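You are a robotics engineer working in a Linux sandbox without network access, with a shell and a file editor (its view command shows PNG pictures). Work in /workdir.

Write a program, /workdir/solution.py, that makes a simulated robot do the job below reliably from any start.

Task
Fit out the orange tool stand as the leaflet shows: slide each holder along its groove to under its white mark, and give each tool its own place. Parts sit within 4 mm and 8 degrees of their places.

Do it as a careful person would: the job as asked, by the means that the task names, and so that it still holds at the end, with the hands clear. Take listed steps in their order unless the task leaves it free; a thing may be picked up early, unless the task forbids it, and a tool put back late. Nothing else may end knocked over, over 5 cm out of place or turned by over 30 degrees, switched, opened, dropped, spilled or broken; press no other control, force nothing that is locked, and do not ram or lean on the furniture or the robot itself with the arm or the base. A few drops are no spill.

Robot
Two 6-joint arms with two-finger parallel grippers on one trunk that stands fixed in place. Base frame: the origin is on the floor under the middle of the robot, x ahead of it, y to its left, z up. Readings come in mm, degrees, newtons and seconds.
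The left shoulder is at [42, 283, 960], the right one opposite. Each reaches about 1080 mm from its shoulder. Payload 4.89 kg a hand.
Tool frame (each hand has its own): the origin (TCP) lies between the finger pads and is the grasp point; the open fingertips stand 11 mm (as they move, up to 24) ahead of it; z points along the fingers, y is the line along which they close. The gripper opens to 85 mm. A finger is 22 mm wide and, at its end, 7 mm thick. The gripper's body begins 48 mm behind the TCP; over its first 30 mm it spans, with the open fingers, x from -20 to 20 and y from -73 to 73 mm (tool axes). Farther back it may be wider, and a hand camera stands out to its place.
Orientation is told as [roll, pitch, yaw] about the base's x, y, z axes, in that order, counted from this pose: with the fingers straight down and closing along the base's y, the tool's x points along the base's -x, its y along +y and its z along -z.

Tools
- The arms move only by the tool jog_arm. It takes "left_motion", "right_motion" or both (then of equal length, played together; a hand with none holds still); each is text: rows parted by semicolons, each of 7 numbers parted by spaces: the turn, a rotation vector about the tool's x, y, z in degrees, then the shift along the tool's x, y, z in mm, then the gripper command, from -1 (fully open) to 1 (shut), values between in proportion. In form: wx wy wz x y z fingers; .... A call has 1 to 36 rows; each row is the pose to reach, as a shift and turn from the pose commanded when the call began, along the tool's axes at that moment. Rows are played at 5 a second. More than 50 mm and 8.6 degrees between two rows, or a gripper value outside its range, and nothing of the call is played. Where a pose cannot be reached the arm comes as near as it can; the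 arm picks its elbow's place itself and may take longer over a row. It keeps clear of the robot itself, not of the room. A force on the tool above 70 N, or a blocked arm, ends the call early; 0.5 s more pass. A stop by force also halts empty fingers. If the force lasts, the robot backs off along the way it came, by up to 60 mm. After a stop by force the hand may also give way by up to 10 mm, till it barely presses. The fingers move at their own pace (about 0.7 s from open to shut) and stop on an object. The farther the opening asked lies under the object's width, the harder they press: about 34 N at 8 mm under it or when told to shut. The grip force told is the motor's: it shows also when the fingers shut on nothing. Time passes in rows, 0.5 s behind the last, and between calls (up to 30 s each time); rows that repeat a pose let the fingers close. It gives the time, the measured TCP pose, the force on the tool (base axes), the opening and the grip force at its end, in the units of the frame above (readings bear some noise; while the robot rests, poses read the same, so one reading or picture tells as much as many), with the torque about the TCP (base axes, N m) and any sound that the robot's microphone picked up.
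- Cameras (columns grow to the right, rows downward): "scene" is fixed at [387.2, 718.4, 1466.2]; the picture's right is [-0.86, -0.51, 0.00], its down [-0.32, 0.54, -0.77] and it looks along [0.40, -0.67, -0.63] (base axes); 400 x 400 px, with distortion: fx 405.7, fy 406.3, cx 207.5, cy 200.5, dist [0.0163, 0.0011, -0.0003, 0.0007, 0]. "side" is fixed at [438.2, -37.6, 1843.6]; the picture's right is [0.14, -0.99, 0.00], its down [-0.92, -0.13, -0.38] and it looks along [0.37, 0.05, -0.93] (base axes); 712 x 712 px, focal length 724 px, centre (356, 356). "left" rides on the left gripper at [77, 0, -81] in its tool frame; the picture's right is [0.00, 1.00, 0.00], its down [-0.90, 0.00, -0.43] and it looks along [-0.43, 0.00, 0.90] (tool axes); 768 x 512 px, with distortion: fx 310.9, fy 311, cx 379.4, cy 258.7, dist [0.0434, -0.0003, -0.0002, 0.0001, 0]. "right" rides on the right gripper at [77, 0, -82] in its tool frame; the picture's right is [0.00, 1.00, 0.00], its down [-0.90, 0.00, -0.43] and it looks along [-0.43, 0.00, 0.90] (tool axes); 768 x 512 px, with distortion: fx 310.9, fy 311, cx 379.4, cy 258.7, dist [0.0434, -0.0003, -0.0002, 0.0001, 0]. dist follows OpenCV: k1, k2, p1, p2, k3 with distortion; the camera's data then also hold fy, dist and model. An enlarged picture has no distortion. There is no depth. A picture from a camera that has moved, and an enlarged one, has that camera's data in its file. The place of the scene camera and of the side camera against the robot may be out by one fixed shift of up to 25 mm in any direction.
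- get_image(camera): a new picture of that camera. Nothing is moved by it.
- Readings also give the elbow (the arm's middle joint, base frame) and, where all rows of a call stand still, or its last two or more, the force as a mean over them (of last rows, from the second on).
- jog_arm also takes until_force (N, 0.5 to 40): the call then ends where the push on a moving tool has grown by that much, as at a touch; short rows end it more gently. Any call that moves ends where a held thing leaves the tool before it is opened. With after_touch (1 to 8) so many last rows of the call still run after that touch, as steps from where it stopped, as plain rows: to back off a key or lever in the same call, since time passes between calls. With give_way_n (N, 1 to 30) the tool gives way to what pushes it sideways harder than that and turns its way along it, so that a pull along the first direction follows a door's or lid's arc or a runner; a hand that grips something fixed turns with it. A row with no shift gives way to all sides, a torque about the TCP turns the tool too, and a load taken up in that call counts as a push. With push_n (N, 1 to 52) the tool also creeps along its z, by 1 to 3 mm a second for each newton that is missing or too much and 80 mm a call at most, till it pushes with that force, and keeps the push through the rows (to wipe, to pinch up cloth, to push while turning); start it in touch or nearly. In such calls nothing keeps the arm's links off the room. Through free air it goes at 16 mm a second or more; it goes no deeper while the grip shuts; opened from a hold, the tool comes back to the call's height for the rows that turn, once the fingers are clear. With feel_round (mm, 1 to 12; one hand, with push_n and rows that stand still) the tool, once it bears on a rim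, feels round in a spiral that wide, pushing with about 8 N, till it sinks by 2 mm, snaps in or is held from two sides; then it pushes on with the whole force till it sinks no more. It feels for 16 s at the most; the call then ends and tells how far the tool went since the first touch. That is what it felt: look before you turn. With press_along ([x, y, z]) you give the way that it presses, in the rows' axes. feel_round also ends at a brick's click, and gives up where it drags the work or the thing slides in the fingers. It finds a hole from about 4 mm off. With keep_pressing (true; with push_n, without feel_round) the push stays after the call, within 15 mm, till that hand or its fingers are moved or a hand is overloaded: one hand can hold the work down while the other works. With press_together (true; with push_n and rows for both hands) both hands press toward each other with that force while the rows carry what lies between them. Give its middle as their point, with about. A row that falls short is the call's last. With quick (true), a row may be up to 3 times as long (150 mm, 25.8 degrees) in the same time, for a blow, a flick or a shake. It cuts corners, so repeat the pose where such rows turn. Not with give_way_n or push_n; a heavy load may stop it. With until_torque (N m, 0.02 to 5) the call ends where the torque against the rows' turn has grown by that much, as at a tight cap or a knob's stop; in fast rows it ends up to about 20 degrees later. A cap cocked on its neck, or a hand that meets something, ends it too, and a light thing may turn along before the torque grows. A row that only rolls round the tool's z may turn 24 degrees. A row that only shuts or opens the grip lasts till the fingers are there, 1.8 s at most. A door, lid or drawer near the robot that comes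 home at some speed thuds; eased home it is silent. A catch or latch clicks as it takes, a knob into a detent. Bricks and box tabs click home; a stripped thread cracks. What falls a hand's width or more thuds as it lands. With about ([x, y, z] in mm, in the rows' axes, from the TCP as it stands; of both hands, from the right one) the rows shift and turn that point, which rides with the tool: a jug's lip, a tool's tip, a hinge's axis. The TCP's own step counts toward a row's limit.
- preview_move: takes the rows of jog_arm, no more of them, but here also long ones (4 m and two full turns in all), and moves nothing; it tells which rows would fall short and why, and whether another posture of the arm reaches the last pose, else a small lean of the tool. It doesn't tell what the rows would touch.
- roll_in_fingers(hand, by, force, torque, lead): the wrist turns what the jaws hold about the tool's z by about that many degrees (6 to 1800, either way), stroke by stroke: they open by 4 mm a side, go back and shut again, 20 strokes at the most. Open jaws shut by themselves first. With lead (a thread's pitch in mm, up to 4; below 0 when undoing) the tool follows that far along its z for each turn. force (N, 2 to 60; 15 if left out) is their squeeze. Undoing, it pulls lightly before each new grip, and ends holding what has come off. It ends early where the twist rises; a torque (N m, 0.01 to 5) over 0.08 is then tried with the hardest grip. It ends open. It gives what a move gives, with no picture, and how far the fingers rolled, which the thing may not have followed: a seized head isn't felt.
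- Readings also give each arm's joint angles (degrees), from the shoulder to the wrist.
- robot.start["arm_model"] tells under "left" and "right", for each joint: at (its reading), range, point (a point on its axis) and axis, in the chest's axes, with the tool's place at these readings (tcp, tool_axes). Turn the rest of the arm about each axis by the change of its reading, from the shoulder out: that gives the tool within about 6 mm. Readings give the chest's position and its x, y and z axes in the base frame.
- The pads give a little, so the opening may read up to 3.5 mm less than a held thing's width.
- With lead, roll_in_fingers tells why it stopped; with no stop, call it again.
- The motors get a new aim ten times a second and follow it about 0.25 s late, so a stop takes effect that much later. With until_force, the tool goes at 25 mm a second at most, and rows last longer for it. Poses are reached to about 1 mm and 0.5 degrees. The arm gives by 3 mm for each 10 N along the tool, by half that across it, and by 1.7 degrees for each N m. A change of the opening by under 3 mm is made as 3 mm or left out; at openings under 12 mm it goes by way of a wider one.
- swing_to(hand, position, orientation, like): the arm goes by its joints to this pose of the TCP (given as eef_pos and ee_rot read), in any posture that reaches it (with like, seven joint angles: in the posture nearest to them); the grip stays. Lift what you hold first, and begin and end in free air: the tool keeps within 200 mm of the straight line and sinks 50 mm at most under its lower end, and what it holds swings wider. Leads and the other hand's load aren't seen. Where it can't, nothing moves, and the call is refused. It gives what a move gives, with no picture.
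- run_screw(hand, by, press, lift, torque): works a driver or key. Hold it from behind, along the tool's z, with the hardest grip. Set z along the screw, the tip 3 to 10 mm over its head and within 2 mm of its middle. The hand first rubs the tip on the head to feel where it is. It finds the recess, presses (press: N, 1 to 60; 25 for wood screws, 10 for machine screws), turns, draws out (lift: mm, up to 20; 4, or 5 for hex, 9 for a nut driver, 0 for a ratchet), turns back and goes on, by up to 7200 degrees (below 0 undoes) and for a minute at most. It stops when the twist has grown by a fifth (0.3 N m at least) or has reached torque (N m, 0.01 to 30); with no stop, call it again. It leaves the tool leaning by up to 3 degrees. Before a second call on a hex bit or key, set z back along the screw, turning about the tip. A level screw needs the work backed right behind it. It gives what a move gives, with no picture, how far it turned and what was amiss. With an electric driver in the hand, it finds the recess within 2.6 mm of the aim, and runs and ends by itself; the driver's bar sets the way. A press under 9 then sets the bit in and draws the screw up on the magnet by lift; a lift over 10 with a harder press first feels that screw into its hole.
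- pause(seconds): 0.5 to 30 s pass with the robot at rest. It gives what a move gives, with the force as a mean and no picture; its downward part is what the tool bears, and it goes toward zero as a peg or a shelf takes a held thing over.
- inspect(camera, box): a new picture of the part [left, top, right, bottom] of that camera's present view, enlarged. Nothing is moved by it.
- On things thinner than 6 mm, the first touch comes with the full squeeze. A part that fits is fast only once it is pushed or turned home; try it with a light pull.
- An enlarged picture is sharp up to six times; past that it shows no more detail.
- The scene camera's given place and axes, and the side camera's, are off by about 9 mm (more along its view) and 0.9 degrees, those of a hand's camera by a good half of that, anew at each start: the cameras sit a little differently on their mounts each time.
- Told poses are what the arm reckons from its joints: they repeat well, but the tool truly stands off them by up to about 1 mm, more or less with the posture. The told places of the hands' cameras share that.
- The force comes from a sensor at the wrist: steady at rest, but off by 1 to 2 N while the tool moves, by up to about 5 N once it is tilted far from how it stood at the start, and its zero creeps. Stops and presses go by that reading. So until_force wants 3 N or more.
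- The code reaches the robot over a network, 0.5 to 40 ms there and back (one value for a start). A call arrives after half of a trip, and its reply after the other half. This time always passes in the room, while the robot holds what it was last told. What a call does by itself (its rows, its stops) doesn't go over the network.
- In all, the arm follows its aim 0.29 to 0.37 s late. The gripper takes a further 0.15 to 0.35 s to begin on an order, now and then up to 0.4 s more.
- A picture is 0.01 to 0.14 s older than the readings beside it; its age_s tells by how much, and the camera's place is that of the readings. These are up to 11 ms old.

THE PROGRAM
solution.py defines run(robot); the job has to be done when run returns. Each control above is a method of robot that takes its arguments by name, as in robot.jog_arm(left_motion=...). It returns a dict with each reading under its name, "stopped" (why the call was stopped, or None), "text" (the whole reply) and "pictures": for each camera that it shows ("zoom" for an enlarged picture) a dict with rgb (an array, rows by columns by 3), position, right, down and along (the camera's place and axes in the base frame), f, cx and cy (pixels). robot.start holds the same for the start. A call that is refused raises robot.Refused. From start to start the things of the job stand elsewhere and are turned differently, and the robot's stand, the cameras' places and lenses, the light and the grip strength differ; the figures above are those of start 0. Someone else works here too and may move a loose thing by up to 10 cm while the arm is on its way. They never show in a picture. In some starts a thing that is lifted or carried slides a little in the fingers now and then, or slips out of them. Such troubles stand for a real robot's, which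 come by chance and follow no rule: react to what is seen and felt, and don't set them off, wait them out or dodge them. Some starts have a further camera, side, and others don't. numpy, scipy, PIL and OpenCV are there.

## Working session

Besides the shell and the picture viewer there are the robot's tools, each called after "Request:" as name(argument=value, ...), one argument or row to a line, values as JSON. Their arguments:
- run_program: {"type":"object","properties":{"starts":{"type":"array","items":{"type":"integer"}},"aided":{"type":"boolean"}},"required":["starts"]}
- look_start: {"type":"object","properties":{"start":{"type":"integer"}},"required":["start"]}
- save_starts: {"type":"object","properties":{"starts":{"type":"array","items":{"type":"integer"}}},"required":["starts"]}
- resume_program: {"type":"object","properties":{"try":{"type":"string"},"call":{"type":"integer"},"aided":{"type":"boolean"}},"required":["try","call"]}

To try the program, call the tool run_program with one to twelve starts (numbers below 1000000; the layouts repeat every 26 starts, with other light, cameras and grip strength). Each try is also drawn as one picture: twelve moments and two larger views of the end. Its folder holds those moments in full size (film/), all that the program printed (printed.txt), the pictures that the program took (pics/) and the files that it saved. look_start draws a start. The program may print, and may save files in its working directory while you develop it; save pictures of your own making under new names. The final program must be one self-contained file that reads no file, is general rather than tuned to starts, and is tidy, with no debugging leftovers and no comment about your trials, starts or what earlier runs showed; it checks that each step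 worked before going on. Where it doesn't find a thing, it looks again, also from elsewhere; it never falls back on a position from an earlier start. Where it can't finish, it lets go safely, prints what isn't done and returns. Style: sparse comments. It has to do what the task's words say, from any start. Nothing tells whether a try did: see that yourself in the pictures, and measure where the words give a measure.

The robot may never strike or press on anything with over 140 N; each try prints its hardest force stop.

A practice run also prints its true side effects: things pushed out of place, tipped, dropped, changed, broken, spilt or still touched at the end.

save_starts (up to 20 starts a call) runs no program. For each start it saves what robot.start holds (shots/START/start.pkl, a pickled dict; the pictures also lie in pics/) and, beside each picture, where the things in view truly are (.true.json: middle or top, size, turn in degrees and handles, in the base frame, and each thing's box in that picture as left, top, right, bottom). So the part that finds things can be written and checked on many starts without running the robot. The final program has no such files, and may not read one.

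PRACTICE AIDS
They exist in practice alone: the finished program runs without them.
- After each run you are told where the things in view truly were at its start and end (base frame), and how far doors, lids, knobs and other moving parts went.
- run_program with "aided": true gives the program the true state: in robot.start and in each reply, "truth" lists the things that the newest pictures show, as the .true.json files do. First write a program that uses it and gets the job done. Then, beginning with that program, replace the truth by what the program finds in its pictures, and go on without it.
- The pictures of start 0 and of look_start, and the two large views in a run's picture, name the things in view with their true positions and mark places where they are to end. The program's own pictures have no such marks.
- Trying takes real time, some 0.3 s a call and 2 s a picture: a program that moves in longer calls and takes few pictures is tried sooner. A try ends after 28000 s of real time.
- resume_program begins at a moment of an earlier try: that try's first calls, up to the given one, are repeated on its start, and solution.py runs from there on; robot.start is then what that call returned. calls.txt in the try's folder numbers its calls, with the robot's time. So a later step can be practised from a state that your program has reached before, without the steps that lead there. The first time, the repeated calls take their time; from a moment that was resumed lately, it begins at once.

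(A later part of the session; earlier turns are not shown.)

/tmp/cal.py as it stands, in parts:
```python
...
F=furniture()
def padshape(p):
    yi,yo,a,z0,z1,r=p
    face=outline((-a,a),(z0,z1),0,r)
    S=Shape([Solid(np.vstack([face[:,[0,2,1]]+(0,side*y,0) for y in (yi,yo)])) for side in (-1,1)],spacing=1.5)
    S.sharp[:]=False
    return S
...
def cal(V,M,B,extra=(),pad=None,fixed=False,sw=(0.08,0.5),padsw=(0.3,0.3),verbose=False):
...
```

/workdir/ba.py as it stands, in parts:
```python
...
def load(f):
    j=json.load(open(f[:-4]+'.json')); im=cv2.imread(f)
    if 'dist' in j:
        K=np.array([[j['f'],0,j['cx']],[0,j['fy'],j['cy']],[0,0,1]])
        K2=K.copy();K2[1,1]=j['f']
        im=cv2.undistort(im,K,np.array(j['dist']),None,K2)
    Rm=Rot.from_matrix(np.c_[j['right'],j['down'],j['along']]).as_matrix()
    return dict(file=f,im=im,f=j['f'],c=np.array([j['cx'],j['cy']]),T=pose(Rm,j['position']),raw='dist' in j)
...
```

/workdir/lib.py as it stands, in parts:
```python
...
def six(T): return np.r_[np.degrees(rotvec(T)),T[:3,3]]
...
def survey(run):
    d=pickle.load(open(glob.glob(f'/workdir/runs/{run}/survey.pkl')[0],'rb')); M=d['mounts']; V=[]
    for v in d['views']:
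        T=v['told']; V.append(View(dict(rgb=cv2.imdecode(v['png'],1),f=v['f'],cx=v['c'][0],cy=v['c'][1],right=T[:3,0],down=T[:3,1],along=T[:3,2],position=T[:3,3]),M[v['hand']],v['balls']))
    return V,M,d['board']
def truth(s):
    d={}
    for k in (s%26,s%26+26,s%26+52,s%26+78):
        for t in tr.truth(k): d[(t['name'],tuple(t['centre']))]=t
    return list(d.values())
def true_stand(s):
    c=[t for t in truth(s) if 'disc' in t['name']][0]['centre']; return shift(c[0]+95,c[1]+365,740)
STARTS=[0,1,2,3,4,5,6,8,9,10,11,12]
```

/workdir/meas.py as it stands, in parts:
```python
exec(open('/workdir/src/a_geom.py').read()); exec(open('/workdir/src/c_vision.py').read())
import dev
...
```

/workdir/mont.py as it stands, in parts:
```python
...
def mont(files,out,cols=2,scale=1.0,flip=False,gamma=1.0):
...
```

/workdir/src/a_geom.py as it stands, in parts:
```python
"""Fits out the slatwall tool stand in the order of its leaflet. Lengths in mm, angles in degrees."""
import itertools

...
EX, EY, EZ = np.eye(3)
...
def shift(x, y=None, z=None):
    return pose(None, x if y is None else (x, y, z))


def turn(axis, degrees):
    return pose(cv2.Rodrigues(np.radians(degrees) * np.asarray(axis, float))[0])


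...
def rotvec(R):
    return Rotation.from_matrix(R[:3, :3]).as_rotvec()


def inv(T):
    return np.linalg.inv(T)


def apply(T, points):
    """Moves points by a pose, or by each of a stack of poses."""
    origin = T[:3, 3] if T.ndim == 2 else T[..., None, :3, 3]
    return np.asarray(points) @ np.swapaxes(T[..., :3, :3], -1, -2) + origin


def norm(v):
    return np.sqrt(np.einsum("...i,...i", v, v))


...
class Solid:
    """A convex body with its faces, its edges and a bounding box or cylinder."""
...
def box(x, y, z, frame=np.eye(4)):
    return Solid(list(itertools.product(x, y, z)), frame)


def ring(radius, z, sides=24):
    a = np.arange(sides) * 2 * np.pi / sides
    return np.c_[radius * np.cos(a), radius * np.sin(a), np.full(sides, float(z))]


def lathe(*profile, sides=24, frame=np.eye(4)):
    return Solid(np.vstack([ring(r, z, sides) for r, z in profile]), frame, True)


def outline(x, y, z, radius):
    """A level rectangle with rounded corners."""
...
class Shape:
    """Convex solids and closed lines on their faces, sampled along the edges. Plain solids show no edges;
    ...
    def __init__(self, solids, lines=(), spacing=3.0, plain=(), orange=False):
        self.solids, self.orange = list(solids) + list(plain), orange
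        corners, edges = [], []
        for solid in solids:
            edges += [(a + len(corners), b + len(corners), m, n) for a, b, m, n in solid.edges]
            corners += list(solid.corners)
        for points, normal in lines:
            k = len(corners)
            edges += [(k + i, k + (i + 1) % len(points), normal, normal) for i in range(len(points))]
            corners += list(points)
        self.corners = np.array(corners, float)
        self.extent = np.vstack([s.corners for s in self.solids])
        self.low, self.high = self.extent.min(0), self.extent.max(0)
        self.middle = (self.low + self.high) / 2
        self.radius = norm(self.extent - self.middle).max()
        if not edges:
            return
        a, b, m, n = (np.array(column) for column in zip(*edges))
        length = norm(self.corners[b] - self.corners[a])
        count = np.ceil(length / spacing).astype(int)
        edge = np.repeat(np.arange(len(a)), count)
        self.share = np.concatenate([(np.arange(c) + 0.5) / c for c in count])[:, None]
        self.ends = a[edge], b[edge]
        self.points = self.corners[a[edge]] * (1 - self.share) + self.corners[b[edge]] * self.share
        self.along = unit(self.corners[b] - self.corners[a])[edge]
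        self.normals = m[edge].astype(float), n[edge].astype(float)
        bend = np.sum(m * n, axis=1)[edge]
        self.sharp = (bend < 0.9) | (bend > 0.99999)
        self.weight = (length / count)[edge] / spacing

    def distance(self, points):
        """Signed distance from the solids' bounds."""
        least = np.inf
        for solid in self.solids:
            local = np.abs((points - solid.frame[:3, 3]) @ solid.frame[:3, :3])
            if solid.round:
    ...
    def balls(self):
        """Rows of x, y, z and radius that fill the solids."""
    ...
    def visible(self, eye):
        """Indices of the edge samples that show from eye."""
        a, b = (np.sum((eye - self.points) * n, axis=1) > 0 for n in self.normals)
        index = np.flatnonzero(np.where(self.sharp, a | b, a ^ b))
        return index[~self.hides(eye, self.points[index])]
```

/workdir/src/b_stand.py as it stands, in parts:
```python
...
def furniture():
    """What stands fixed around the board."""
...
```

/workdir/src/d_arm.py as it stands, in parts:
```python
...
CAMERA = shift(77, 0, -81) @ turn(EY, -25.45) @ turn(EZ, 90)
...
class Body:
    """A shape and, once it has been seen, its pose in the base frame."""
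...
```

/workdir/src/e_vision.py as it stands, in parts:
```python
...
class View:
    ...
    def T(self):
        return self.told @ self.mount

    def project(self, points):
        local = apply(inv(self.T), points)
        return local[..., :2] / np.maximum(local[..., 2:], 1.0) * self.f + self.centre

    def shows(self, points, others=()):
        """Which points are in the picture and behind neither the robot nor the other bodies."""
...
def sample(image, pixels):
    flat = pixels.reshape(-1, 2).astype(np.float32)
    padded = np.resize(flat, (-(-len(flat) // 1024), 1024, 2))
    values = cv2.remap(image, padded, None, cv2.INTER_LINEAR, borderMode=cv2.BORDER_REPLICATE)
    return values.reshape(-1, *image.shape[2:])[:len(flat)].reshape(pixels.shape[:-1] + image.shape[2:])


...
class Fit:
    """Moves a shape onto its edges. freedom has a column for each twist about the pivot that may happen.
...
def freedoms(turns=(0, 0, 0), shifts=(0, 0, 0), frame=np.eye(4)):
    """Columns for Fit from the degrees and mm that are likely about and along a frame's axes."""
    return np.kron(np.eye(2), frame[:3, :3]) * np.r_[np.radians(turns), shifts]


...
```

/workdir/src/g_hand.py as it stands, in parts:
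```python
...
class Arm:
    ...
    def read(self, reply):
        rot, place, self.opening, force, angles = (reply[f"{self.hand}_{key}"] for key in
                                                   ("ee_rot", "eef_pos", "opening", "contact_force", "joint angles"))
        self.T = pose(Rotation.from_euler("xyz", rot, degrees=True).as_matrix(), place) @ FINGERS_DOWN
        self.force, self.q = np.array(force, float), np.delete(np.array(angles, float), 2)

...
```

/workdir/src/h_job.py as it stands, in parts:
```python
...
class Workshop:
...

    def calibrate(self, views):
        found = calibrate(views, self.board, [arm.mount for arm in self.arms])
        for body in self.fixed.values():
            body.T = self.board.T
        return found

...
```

View /tmp/m.png

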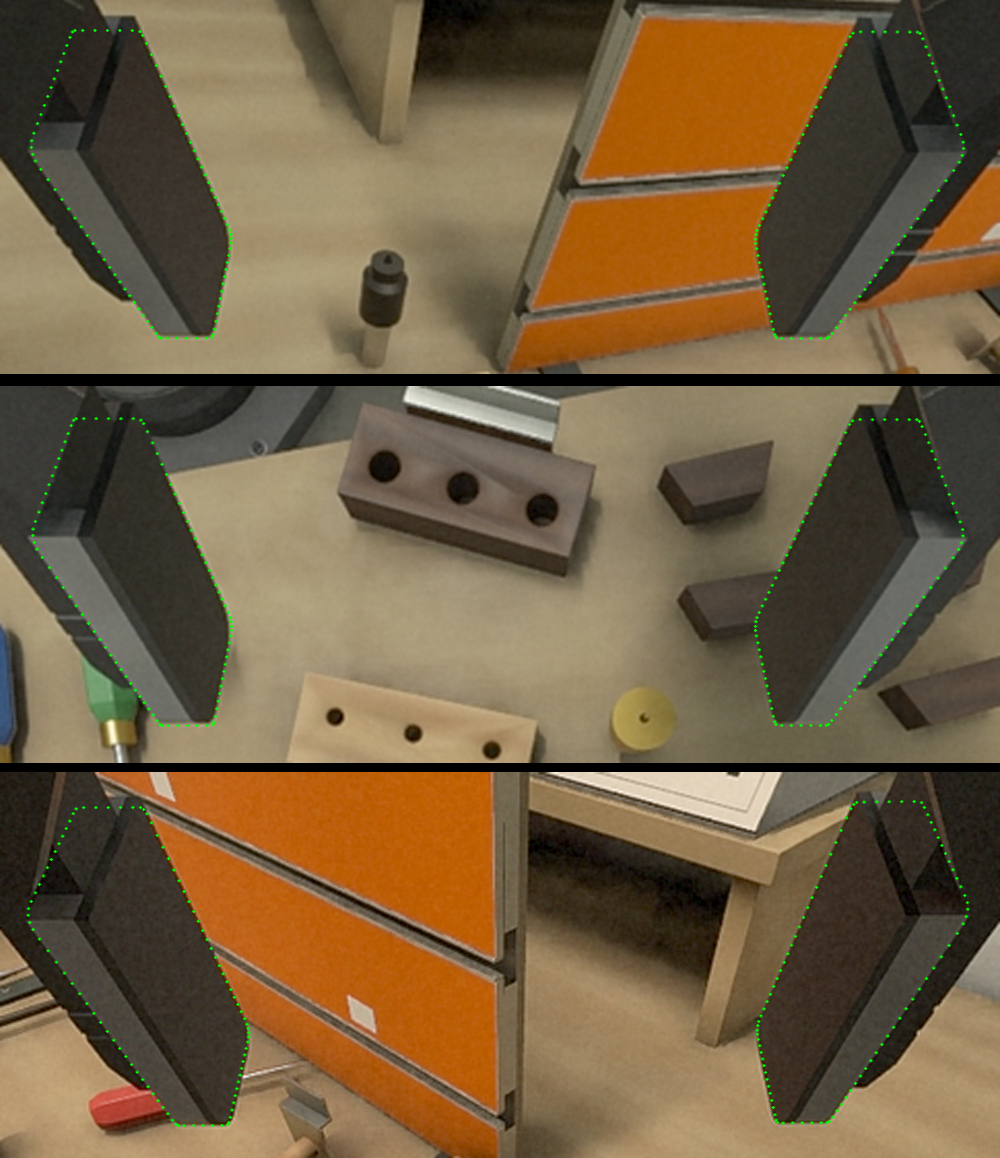

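```bash
cd /workdir && cat > /tmp/t.py <<'E'
exec(open('/tmp/cal.py').read())
pad=padshape([42.4,49.9,10.3,-26.1,10,1.9])
for name,kw in dict(pads=dict(pad=pad),padsfeet=dict(pad=pad,extra=('feet',)),tight=dict(pad=pad,extra=('feet',),sw=(0.15,0.4),padsw=(.2,.3))).items():
  R=[]
  for s in STARTS:
    V,M,B=survey(f'010_start{s}')
    B1,r1,n=cal(V,M,B,**kw); board=Body('b',F['board'],B1)
    e=[]
    for v in V[2:]:
        f=Fit([v],F['feet'],B1,freedoms((0,0,0),(3,3,0)),[board],spreads=(2,1,.5))
        if f.seen>40: e.append(f.T[:2,3]-B1[:2,3])
    R.append([*(B1[:3,3]-true_stand(s)[:3,3]),six(B1)[2],r1,np.sqrt(np.mean(np.square(e)))])
  print(name); print(np.array(R).T); print(np.mean(R,0),np.std(R,0))
E
python3 /tmp/t.py
```

```text
pads
[[-0.45  0.55 -0.96  0.19  1.15 -0.34  0.85 -0.49  0.68  0.01 -0.42  0.17]
 [-0.06 -0.58 -0.27 -0.42 -0.29 -0.32 -0.38 -0.6  -0.28 -0.29  0.65 -1.72]
 [-1.3  -1.24 -1.34 -1.37 -0.74 -1.17 -1.28 -1.21 -1.06 -0.46 -0.83 -0.91]
 [ 0.1   0.01 -0.05 -0.06 -0.05  0.12 -0.1   0.12 -0.07  0.04  0.15 -0.04]
 [ 0.49  0.59  1.5   0.53  0.63  0.74  0.7   0.55  0.53  0.65  1.74  1.57]
 [ 0.68  0.83  1.79  1.09  0.87  1.62  0.94  0.85  0.72  1.3   1.36  1.11]]
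[ 0.08 -0.38 -1.08  0.01  0.85  1.1 ] [0.61 0.51 0.27 0.08 0.44 0.34]
padsfeet
[[-0.35  0.78  0.2   0.43  1.15  0.75  1.25 -0.32  0.64  0.1  -0.66  0.26]
 [-0.34 -0.31 -0.08 -0.17 -0.51 -0.17 -0.19 -0.79 -0.31 -0.28  0.64 -1.15]
 [-1.51 -1.26 -1.08 -1.05 -0.85 -1.28 -1.28 -1.39 -0.92 -0.29 -0.78 -0.69]
 [ 0.07  0.04 -0.18 -0.06 -0.1   0.02 -0.13  0.07 -0.05  0.06  0.16 -0.04]
 [ 0.88  0.78  1.53  0.83  0.82  0.94  0.83  0.83  0.68  0.96  1.69  1.46]
 [ 0.53  0.66  1.36  1.01  0.78  0.78  0.86  0.74  0.64  1.28  1.19  0.79]]
[ 0.35 -0.3  -1.03 -0.01  1.02  0.88] [0.57 0.41 0.33 0.09 0.32 0.26]
tight
[[-0.35  0.72  0.26  0.45  1.16  0.61  1.43 -0.3   0.77  0.05 -0.54  0.27]
 [-0.38 -0.29 -0.03 -0.13 -0.53 -0.15 -0.13 -0.81 -0.33 -0.3   0.81 -1.19]
 [-1.56 -1.31 -0.98 -1.07 -0.78 -1.38 -1.16 -1.41 -0.84 -0.22 -0.76 -0.49]
 [ 0.08  0.04 -0.16 -0.06 -0.11 -0.   -0.14  0.08 -0.05  0.08  0.17 -0.04]
 [ 0.9   0.79  1.48  0.8   0.79  0.96  0.84  0.84  0.67  0.91  1.74  1.48]
 [ 0.51  0.66  1.39  1.01  0.79  0.8   0.91  0.73  0.64  1.19  1.24  0.76]]
[ 0.38 -0.29 -1.   -0.01  1.02  0.89] [0.58 0.46 0.38 0.1  0.33 0.26]
```

```bash
cd /workdir && python3 - <<'E'
s=open('src/e_vision.py').read()
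i=s.index('def calibrate(')
s=s[:i]+'''def finger_pads():
    face = outline((-10.3, 10.3), (-26.6, 9.5), 0, 1.9)[:, [0, 2, 1]]
    pads = Shape([Solid(np.vstack([face + 42.4 * side * EY, face + 49.9 * side * EY])) for side in (-1, 1)], spacing=1.5)
    pads.sharp[:] = False
    return pads


def calibrate(views, board, feet, mounts):
    """Fits the stand's pose and the cameras' true seats to the views of the stand and of the open fingers."""
    pads = finger_pads()
    for spreads in (8, 4, 2, 1), (2, 1, 0.5), (1, 0.5):
        sightings = []
        for view in views:
            fit = Fit([view], board.shape, board.T, freedoms((1, 1, 1), (10, 10, 10)), spreads=spreads)
            if fit.seen > 120 and fit.agreement > 0.5:
                sightings.append((view, fit, None, (0.1, 0.5)))
        if {id(view.mount) for view, *_ in sightings} != set(map(id, mounts)):
            return False
        for view in views if spreads[0] <= 2 else ():
            fit = Fit([view], feet, board.T, freedoms((1, 1, 1), (5, 5, 5)), [board], spreads)
            if fit.seen > 40 and fit.agreement > 0.45:
                sightings.append((view, fit, None, (0.1, 0.5)))
            bare, tool = copy.copy(view), view.told @ inv(CAMERA)
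            bare.balls = view.balls[:0]
            fit = Fit([bare], pads, tool, freedoms((0.3, 0.3, 0.3), (2, 2, 2)), spreads=spreads + (0.3,))
            if fit.agreement > 0.5:
                sightings.append((view, fit, tool, (0.3, 0.3)))
        terms = []
        for view, fit, tool, (degrees, mm) in sightings:
            doubt = np.linalg.inv(fit.information + 1e-6 * np.eye(6)) + np.diag([np.radians(degrees)] * 3 + [mm] * 3) ** 2
            terms.append((view, inv(view.T) @ fit.T, fit.pivot, tool, np.linalg.inv(np.linalg.cholesky(doubt))))

        def misses(x):
            mounts[0][:], mounts[1][:], board.T = map(twist, x.reshape(3, 6))
            rows = [x[:12] / np.tile([0.009] * 3 + [5] * 3, 2), x[12:14] / 2e-4]
            for view, relative, pivot, tool, weight in terms:
                seen, T = view.T @ relative, board.T if tool is None else tool
                rows.append(weight @ np.r_[rotvec(seen @ inv(T)), apply(seen, pivot) - apply(T, pivot)])
            return np.concatenate(rows)

        start = np.concatenate([np.r_[rotvec(T), T[:3, 3]] for T in (*mounts, board.T)])
        misses(least_squares(misses, start, loss="cauchy", f_scale=3, x_scale=np.tile([0.003] * 3 + [1] * 3, 3)).x)
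    return True
'''
open('src/e_vision.py','w').write(s)
s=open('src/h_job.py').read()
s=s.replace("calibrate(views, self.board, [arm.mount","calibrate(views, self.board, self.fixed[\"feet\"].shape, [arm.mount")
open('src/h_job.py','w').write(s)
s=open('src/a_geom.py').read()
s=s.replace("import itertools","import copy\nimport itertools")
s=s.replace('''        self.weight = (length / count)[edge] / spacing
''','''        self.weight = (length / count)[edge] / spacing
        m, n = self.normals
        self.weight[self.contains(self.points + 0.2 * m - 0.1 * n) | self.contains(self.points + 0.2 * n - 0.1 * m)] = 0

    def contains(self, points):
        return np.any([np.all(points @ s.planes[:, :3].T + s.planes[:, 3] < 0, axis=-1) for s in self.solids], axis=0)
''')
s=s.replace("index = np.flatnonzero(np.where(self.sharp, a | b, a ^ b))","index = np.flatnonzero(np.where(self.sharp, a | b, a ^ b) & (self.weight > 0))")
open('src/a_geom.py','w').write(s)
E
cat > src/c_parts.py <<'E'


# ---------------------------------------------------------------- the parts
# A holder's frame has the stand's axes when it hangs, and starts at the lower edge of its back plate.

NECK, PEG_HEIGHT, HOLE_DEPTH, HOLE_PITCH = 35.8, 14.0, -27.5, 38.0


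def tongue(width):
    y = (-width / 2, width / 2)
    return [box((-1.6, 0), y, (0, NECK + 1.6)), box((-1.6, 7.9), y, (NECK, NECK + 1.6)), box((6.3, 7.9), y, (NECK, 51.5))]


def rack_shape(height, bore):
    holes = [(ring(bore, z) + (HOLE_DEPTH, y, 0), normal)
             for y in (-HOLE_PITCH, 0, HOLE_PITCH) for z, normal in ((height, EZ), (0, -EZ))]
    return Shape([box((-45.6, -1.6), (-56, 56), (0, height)), *tongue(70)], holes)


def pocket_shape():
    body = Solid(np.vstack([outline((-43.6, -1.6), (-31, 31), z, 4) for z in (0, 31.7)]))
    return Shape([body, *tongue(50)], [(outline((-41.2, -4), (-28.6, 28.6), 31.7, 1.6), EZ)])


def peg_shape():
    axis = shift(0, 0, PEG_HEIGHT) @ turn(EY, -90)
    return Shape([lathe((6.5, 1.6), (6.5, 52), frame=axis), lathe((6.5, 50), (8.5, 52), (8.5, 57), (5, 60), frame=axis),
                  *tongue(34)], spacing=2)


def centre_shape(*head):
    return Shape([lathe((5, 0), (6, 1.5), (7, 40))] + [lathe(*profile) for profile in head], spacing=2)


def tool_shape(*shaft):
    handle = lathe((8, 11.2), (12.3, 20), (12.3, 66), (8.5, 74), sides=6)
    return Shape([handle, lathe((7.75, 0), (7.75, 11.2)), lathe(*shaft, sides=12)])


def ring_shape(outer, inner, thickness):
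    z = thickness / 2
    return Shape([lathe((outer, -z), (outer, z), sides=36)], [(ring(inner, z), EZ), (ring(inner, -z), -EZ)])


SHAPES = {
    "pocket": pocket_shape(), "cork block": Shape([box((-14, 14), (-25, 25), (-33, 33))]),
    "walnut rack": rack_shape(27.7, 7.6), "beech rack": rack_shape(21.7, 4.5), "peg": peg_shape(),
    "gold centre": centre_shape([(10.4, 40), (10.4, 60)], [(10.4, 58), (12.4, 60), (12.4, 70)], [(2, 70), (0.3, 75)]),
    "black centre": centre_shape([(10.9, 40), (10.9, 63.7), (8, 67)], [(8, 66), (8, 74)], [(2, 74), (0.3, 79)]),
    "silver centre": centre_shape([(12, 40), (12, 60), (0.3, 80)]),
    "blue tool": tool_shape((3, 0), (1.6, -85)), "green tool": tool_shape((2.25, 0), (2.25, -65), (0.3, -75)),
    "red tool": tool_shape((2, 0), (2, -50), (0.3, -60)),
    "tape": ring_shape(38, 25, 24), "disc": ring_shape(50, 13, 12)}
E
cat >> lib.py <<'E'
NAMES={'beech tool rack':'beech rack','walnut centre rack':'walnut rack','slatwall peg':'peg','black slatwall pocket':'pocket','red bradawl':'red tool','green scriber':'green tool','blue file':'blue tool','silver cone centre':'silver centre','black cup centre':'black centre','gold ring centre':'gold centre','small sanding disc':'disc','yellow tape roll':'tape','small cork block':'cork block'}
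def true_poses(s,dz=0):
    out=[]
    for t in truth(s):
        n=NAMES.get(t['name'])
        if not n: continue
        R=turn(EZ,t['yaw']+90)
        if n=='peg': R=R@turn(EY,-5.4)
        if 'tool' in n: R=R@turn(EY,-90)@turn(EZ,90)
        if n=='cork block': R=R@turn(EZ,-90)@turn(EX,90)@turn(EZ,90)
        if n=='disc': R=R@turn(EY,-90)
        out.append((n,shift(np.array(t['centre'])+[0,0,dz])@R@shift(-SHAPES[n].middle)))
    return out
E
cat > /tmp/t.py <<'E'
exec(open('/workdir/lib.py').read())
F=furniture()
for s in STARTS:
    V,M,B=survey(f'010_start{s}'); board=Body('b',F['board'],B)
    for m in M: m[:]=np.eye(4)
    t=time.time(); calibrate(V,board,F['feet'],M); print(s,six(inv(true_stand(s))@board.T),round(time.time()-t,1))
    f=f'/workdir/runs/010_start{s}/survey.pkl'; d=pickle.load(open(f,'rb')); d['mounts']=M; d['board']=board.T; pickle.dump(d,open(f,'wb'))
ims=[]
for s in STARTS[:8]:
    V,M,B=survey(f'010_start{s}'); board=Body('b',F['board'],B)
    for name in 'silver centre','gold centre':
      row=[]
      for n,T in true_poses(s,-.5):
        if n==name:
            P=apply(T,[SHAPES[n].middle])
            for v in V:
                if v.shows(P,[board])[0]:
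                    p=v.project(P)[0]; r=45*v.f/norm(P[0]-v.T[:3,3])
                    im=cv2.getRectSubPix(v.rgb[...,::-1].copy(),(int(2*r),)*2,tuple(p))[::-1,::-1]
                    row.append(cv2.resize(im,(110,110),interpolation=cv2.INTER_CUBIC))
      k=6 if name[0]=='s' else 4
      ims+=(row[::-1]+[np.zeros((110,110,3),np.uint8)]*9)[:k]
mont(ims,'/tmp/m.png',10,gamma=0.75)
E
python3 /tmp/t.py
```

```text
0 [-0.   -0.    0.08 -0.49 -0.31 -1.06] 1.4
1 [ 0.   -0.    0.04  0.7  -0.22 -0.93] 1.0
2 [-0.   -0.   -0.17  0.22 -0.19 -0.39] 1.4
3 [ 0.   -0.   -0.03  0.28  0.05 -0.46] 1.4
4 [ 0.   -0.01 -0.14  1.08 -0.56 -0.34] 1.1
5 [ 0.   -0.01  0.03  0.56 -0.18 -0.87] 1.1
6 [ 0.   -0.   -0.11  1.1  -0.16 -0.8 ] 1.3
8 [-0.   -0.    0.09 -0.48 -0.73 -0.92] 1.4
9 [-0.   -0.   -0.05  0.48 -0.36 -0.54] 1.1
10 [-0.   -0.    0.1   0.22 -0.08  0.06] 1.2
11 [ 0.01  0.    0.17 -0.69  0.74 -0.83] 1.4
12 [-0.   -0.   -0.03  0.27 -1.28 -0.49] 1.3
```

View /tmp/m.png

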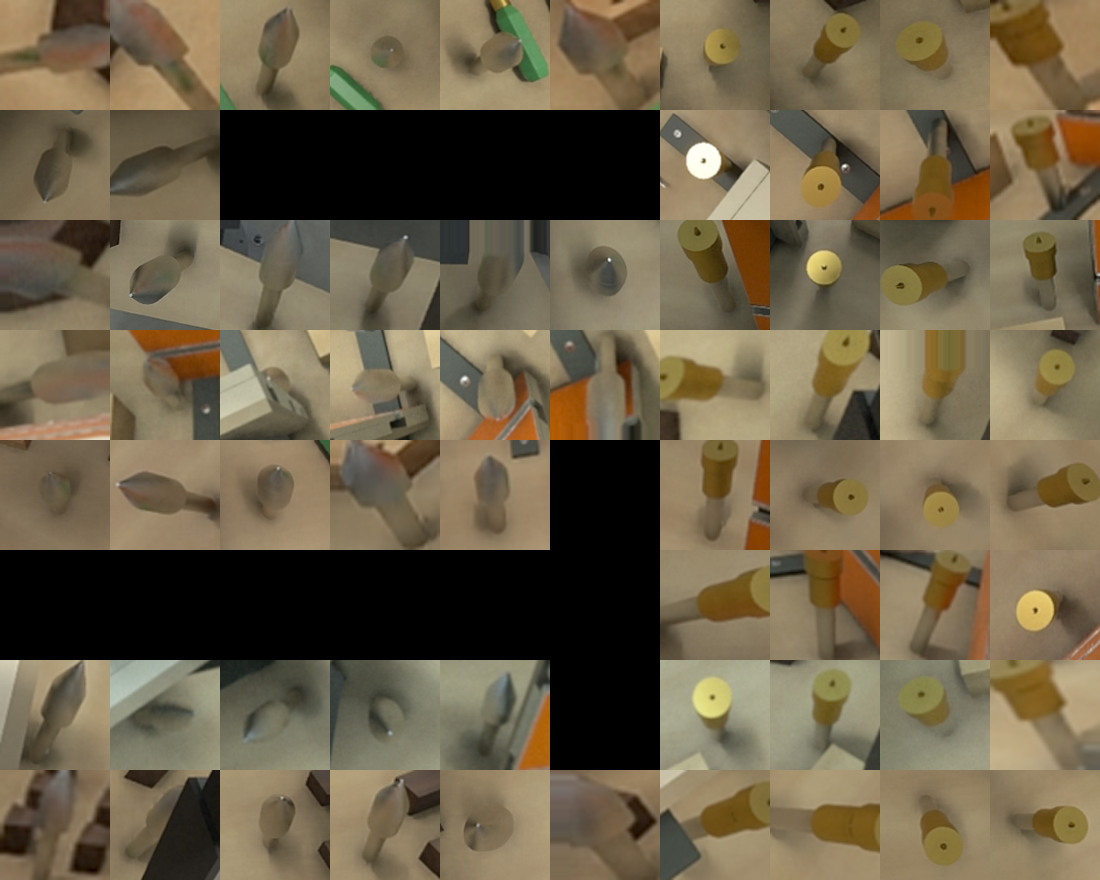

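```bash
cd /workdir && sed -i 's/(bend < 0.9) | (bend > 0.99999)/(bend < 0.8) | (bend > 0.99999)/' src/a_geom.py && cat > /tmp/t.py <<'E'
exec(open('/workdir/lib.py').read())
F=furniture()
def core(n):
    if 'rack' in n: return [(-30,y,12) for y in (-47,-19,19,47)]
    if n=='pocket': return [(-24,y,16) for y in (-15,0,15)]
    if n=='cork block': return [(0,y,z) for y in (-10,10) for z in (-15,15)]
    if n=='peg': return [(x,0,14) for x in (-22,-36,-50)]
    if 'centre' in n: return [(0,0,z) for z in (50,60)]
    if 'tool' in n: return [(0,0,z) for z in (25,40,55)]
    return ring(31.5 if n=='tape' else 35,0,8)
S={}; A={}
for s in STARTS:
    V,M,B=survey(f'010_start{s}'); board=Body('b',F['board'],B)
    x,y=np.meshgrid(np.arange(-270,200,15.),np.arange(-440,560,15.)); G=apply(B,np.c_[x.ravel(),y.ravel(),0*x.ravel()])
    for v in V:
        r,g,b=cv2.split(np.log(cv2.GaussianBlur(v.rgb.astype(np.float32),(0,0),1.2)+8)); v.tint=cv2.merge([g,r-g,g-b])
        c=sample(v.tint,v.project(G[v.shows(G,[board])])); m=np.median(c,0); v.tint-=m; S.setdefault('bench',[]).extend(c-m); S.setdefault('abs',[]).append(m)
    for n,T in true_poses(s,-.5):
        f=Fit(V,SHAPES[n],T,freedoms((0,0,5),(2,2,.5)),[board],spreads=(1.5,.6)); A.setdefault(n,[]).append([f.agreement,*(apply(f.T,SHAPES[n].middle)-apply(T,SHAPES[n].middle))])
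        P=apply(f.T,core(n))
        for v in V:
            ok=v.shows(P,[board])
            if ok.any(): S.setdefault(n,[]).extend(sample(v.tint,v.project(P[ok])))
for n,c in S.items():
    q=np.percentile(c,[10,50,90],axis=0); print(f'{n:14s}',*q.T, '|',(np.min(A[n],0)[0].round(2),np.median(A[n],0),np.std(A[n],0)[1:]) if n in A else '')
E
python3 /tmp/t.py
```

```text
bench          [-0.6   0.    0.18] [-0.03  0.    0.06] [-0.05  0.    0.06] | 
abs            [4.58 4.73 4.88] [0.1  0.14 0.2 ] [0.27 0.31 0.35] | 
beech rack     [-0.54  0.01  0.19] [0.06 0.08 0.12] [0.03 0.07 0.12] | (np.float64(0.33), array([ 0.45, -0.6 ,  0.46, -0.53]), array([0.9 , 0.75, 0.55]))
walnut rack    [-1.46 -0.72 -0.42] [-0.    0.07  0.13] [-0.18 -0.12  0.  ] | (np.float64(0.42), array([ 0.52, -0.61,  0.49, -0.37]), array([1.02, 0.65, 0.36]))
peg            [-0.22  0.01  0.18] [0.08 0.1  0.14] [0.05 0.08 0.11] | (np.float64(0.21), array([ 0.28,  0.18, -0.36,  0.25]), array([0.5 , 0.76, 0.59]))
pocket         [-1.06 -0.69 -0.28] [-0.16 -0.14 -0.02] [-0.28 -0.26 -0.02] | (np.float64(0.28), array([ 0.36, -0.24, -0.77, -0.3 ]), array([0.36, 0.98, 0.69]))
red tool       [-1.02 -0.88 -0.32] [0.68 0.96 1.08] [-0.21 -0.15 -0.07] | (np.float64(0.24), array([ 0.33, -0.03, -0.1 ,  0.12]), array([0.78, 0.55, 0.77]))
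green tool     [-0.26 -0.03  0.25] [-0.81 -0.72 -0.48] [0.04 0.23 0.32] | (np.float64(0.27), array([ 0.33, -0.38,  0.27, -0.34]), array([0.9 , 0.57, 0.6 ]))
blue tool      [-0.54 -0.37  0.01] [-0.6  -0.54 -0.38] [-0.84 -0.8  -0.69] | (np.float64(0.29), array([ 0.32, -0.27, -0.25, -0.05]), array([0.9 , 0.7 , 0.73]))
silver centre  [-0.59 -0.43 -0.27] [-0.1  -0.03  0.04] [-0.19 -0.09  0.  ] | (np.float64(0.3), array([ 0.43, -0.06,  0.38,  0.28]), array([1.04, 0.81, 0.48]))
black centre   [-1.57 -1.22 -0.63] [-0.1  -0.05  0.04] [-0.19 -0.12  0.01] | (np.float64(0.33), array([ 0.48, -0.2 ,  0.61,  0.9 ]), array([0.94, 0.71, 0.33]))
gold centre    [-0.68 -0.5   0.2 ] [0.02 0.17 0.29] [0.46 0.71 0.93] | (np.float64(0.3), array([ 0.46, -0.31,  0.34,  0.87]), array([1.04, 0.64, 0.55]))
disc           [-1.18 -0.87 -0.06] [-0.03  0.3   0.36] [-0.04  0.04  0.1 ] | (np.float64(0.35), array([ 0.46, -0.25, -0.88, -0.62]), array([0.58, 0.69, 0.41]))
tape           [-0.67  0.17  0.49] [-0.05 -0.03  0.1 ] [0.19 0.5  0.72] | (np.float64(0.38), array([ 0.54, -0.1 , -0.34, -0.19]), array([0.61, 0.85, 0.4 ]))
cork block     [-0.26  0.02  0.11] [0.07 0.08 0.1 ] [0.07 0.08 0.1 ] | (np.float64(0.29), array([ 0.36, -0.09, -0.6 , -0.51]), array([0.5 , 0.95, 0.46]))
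```

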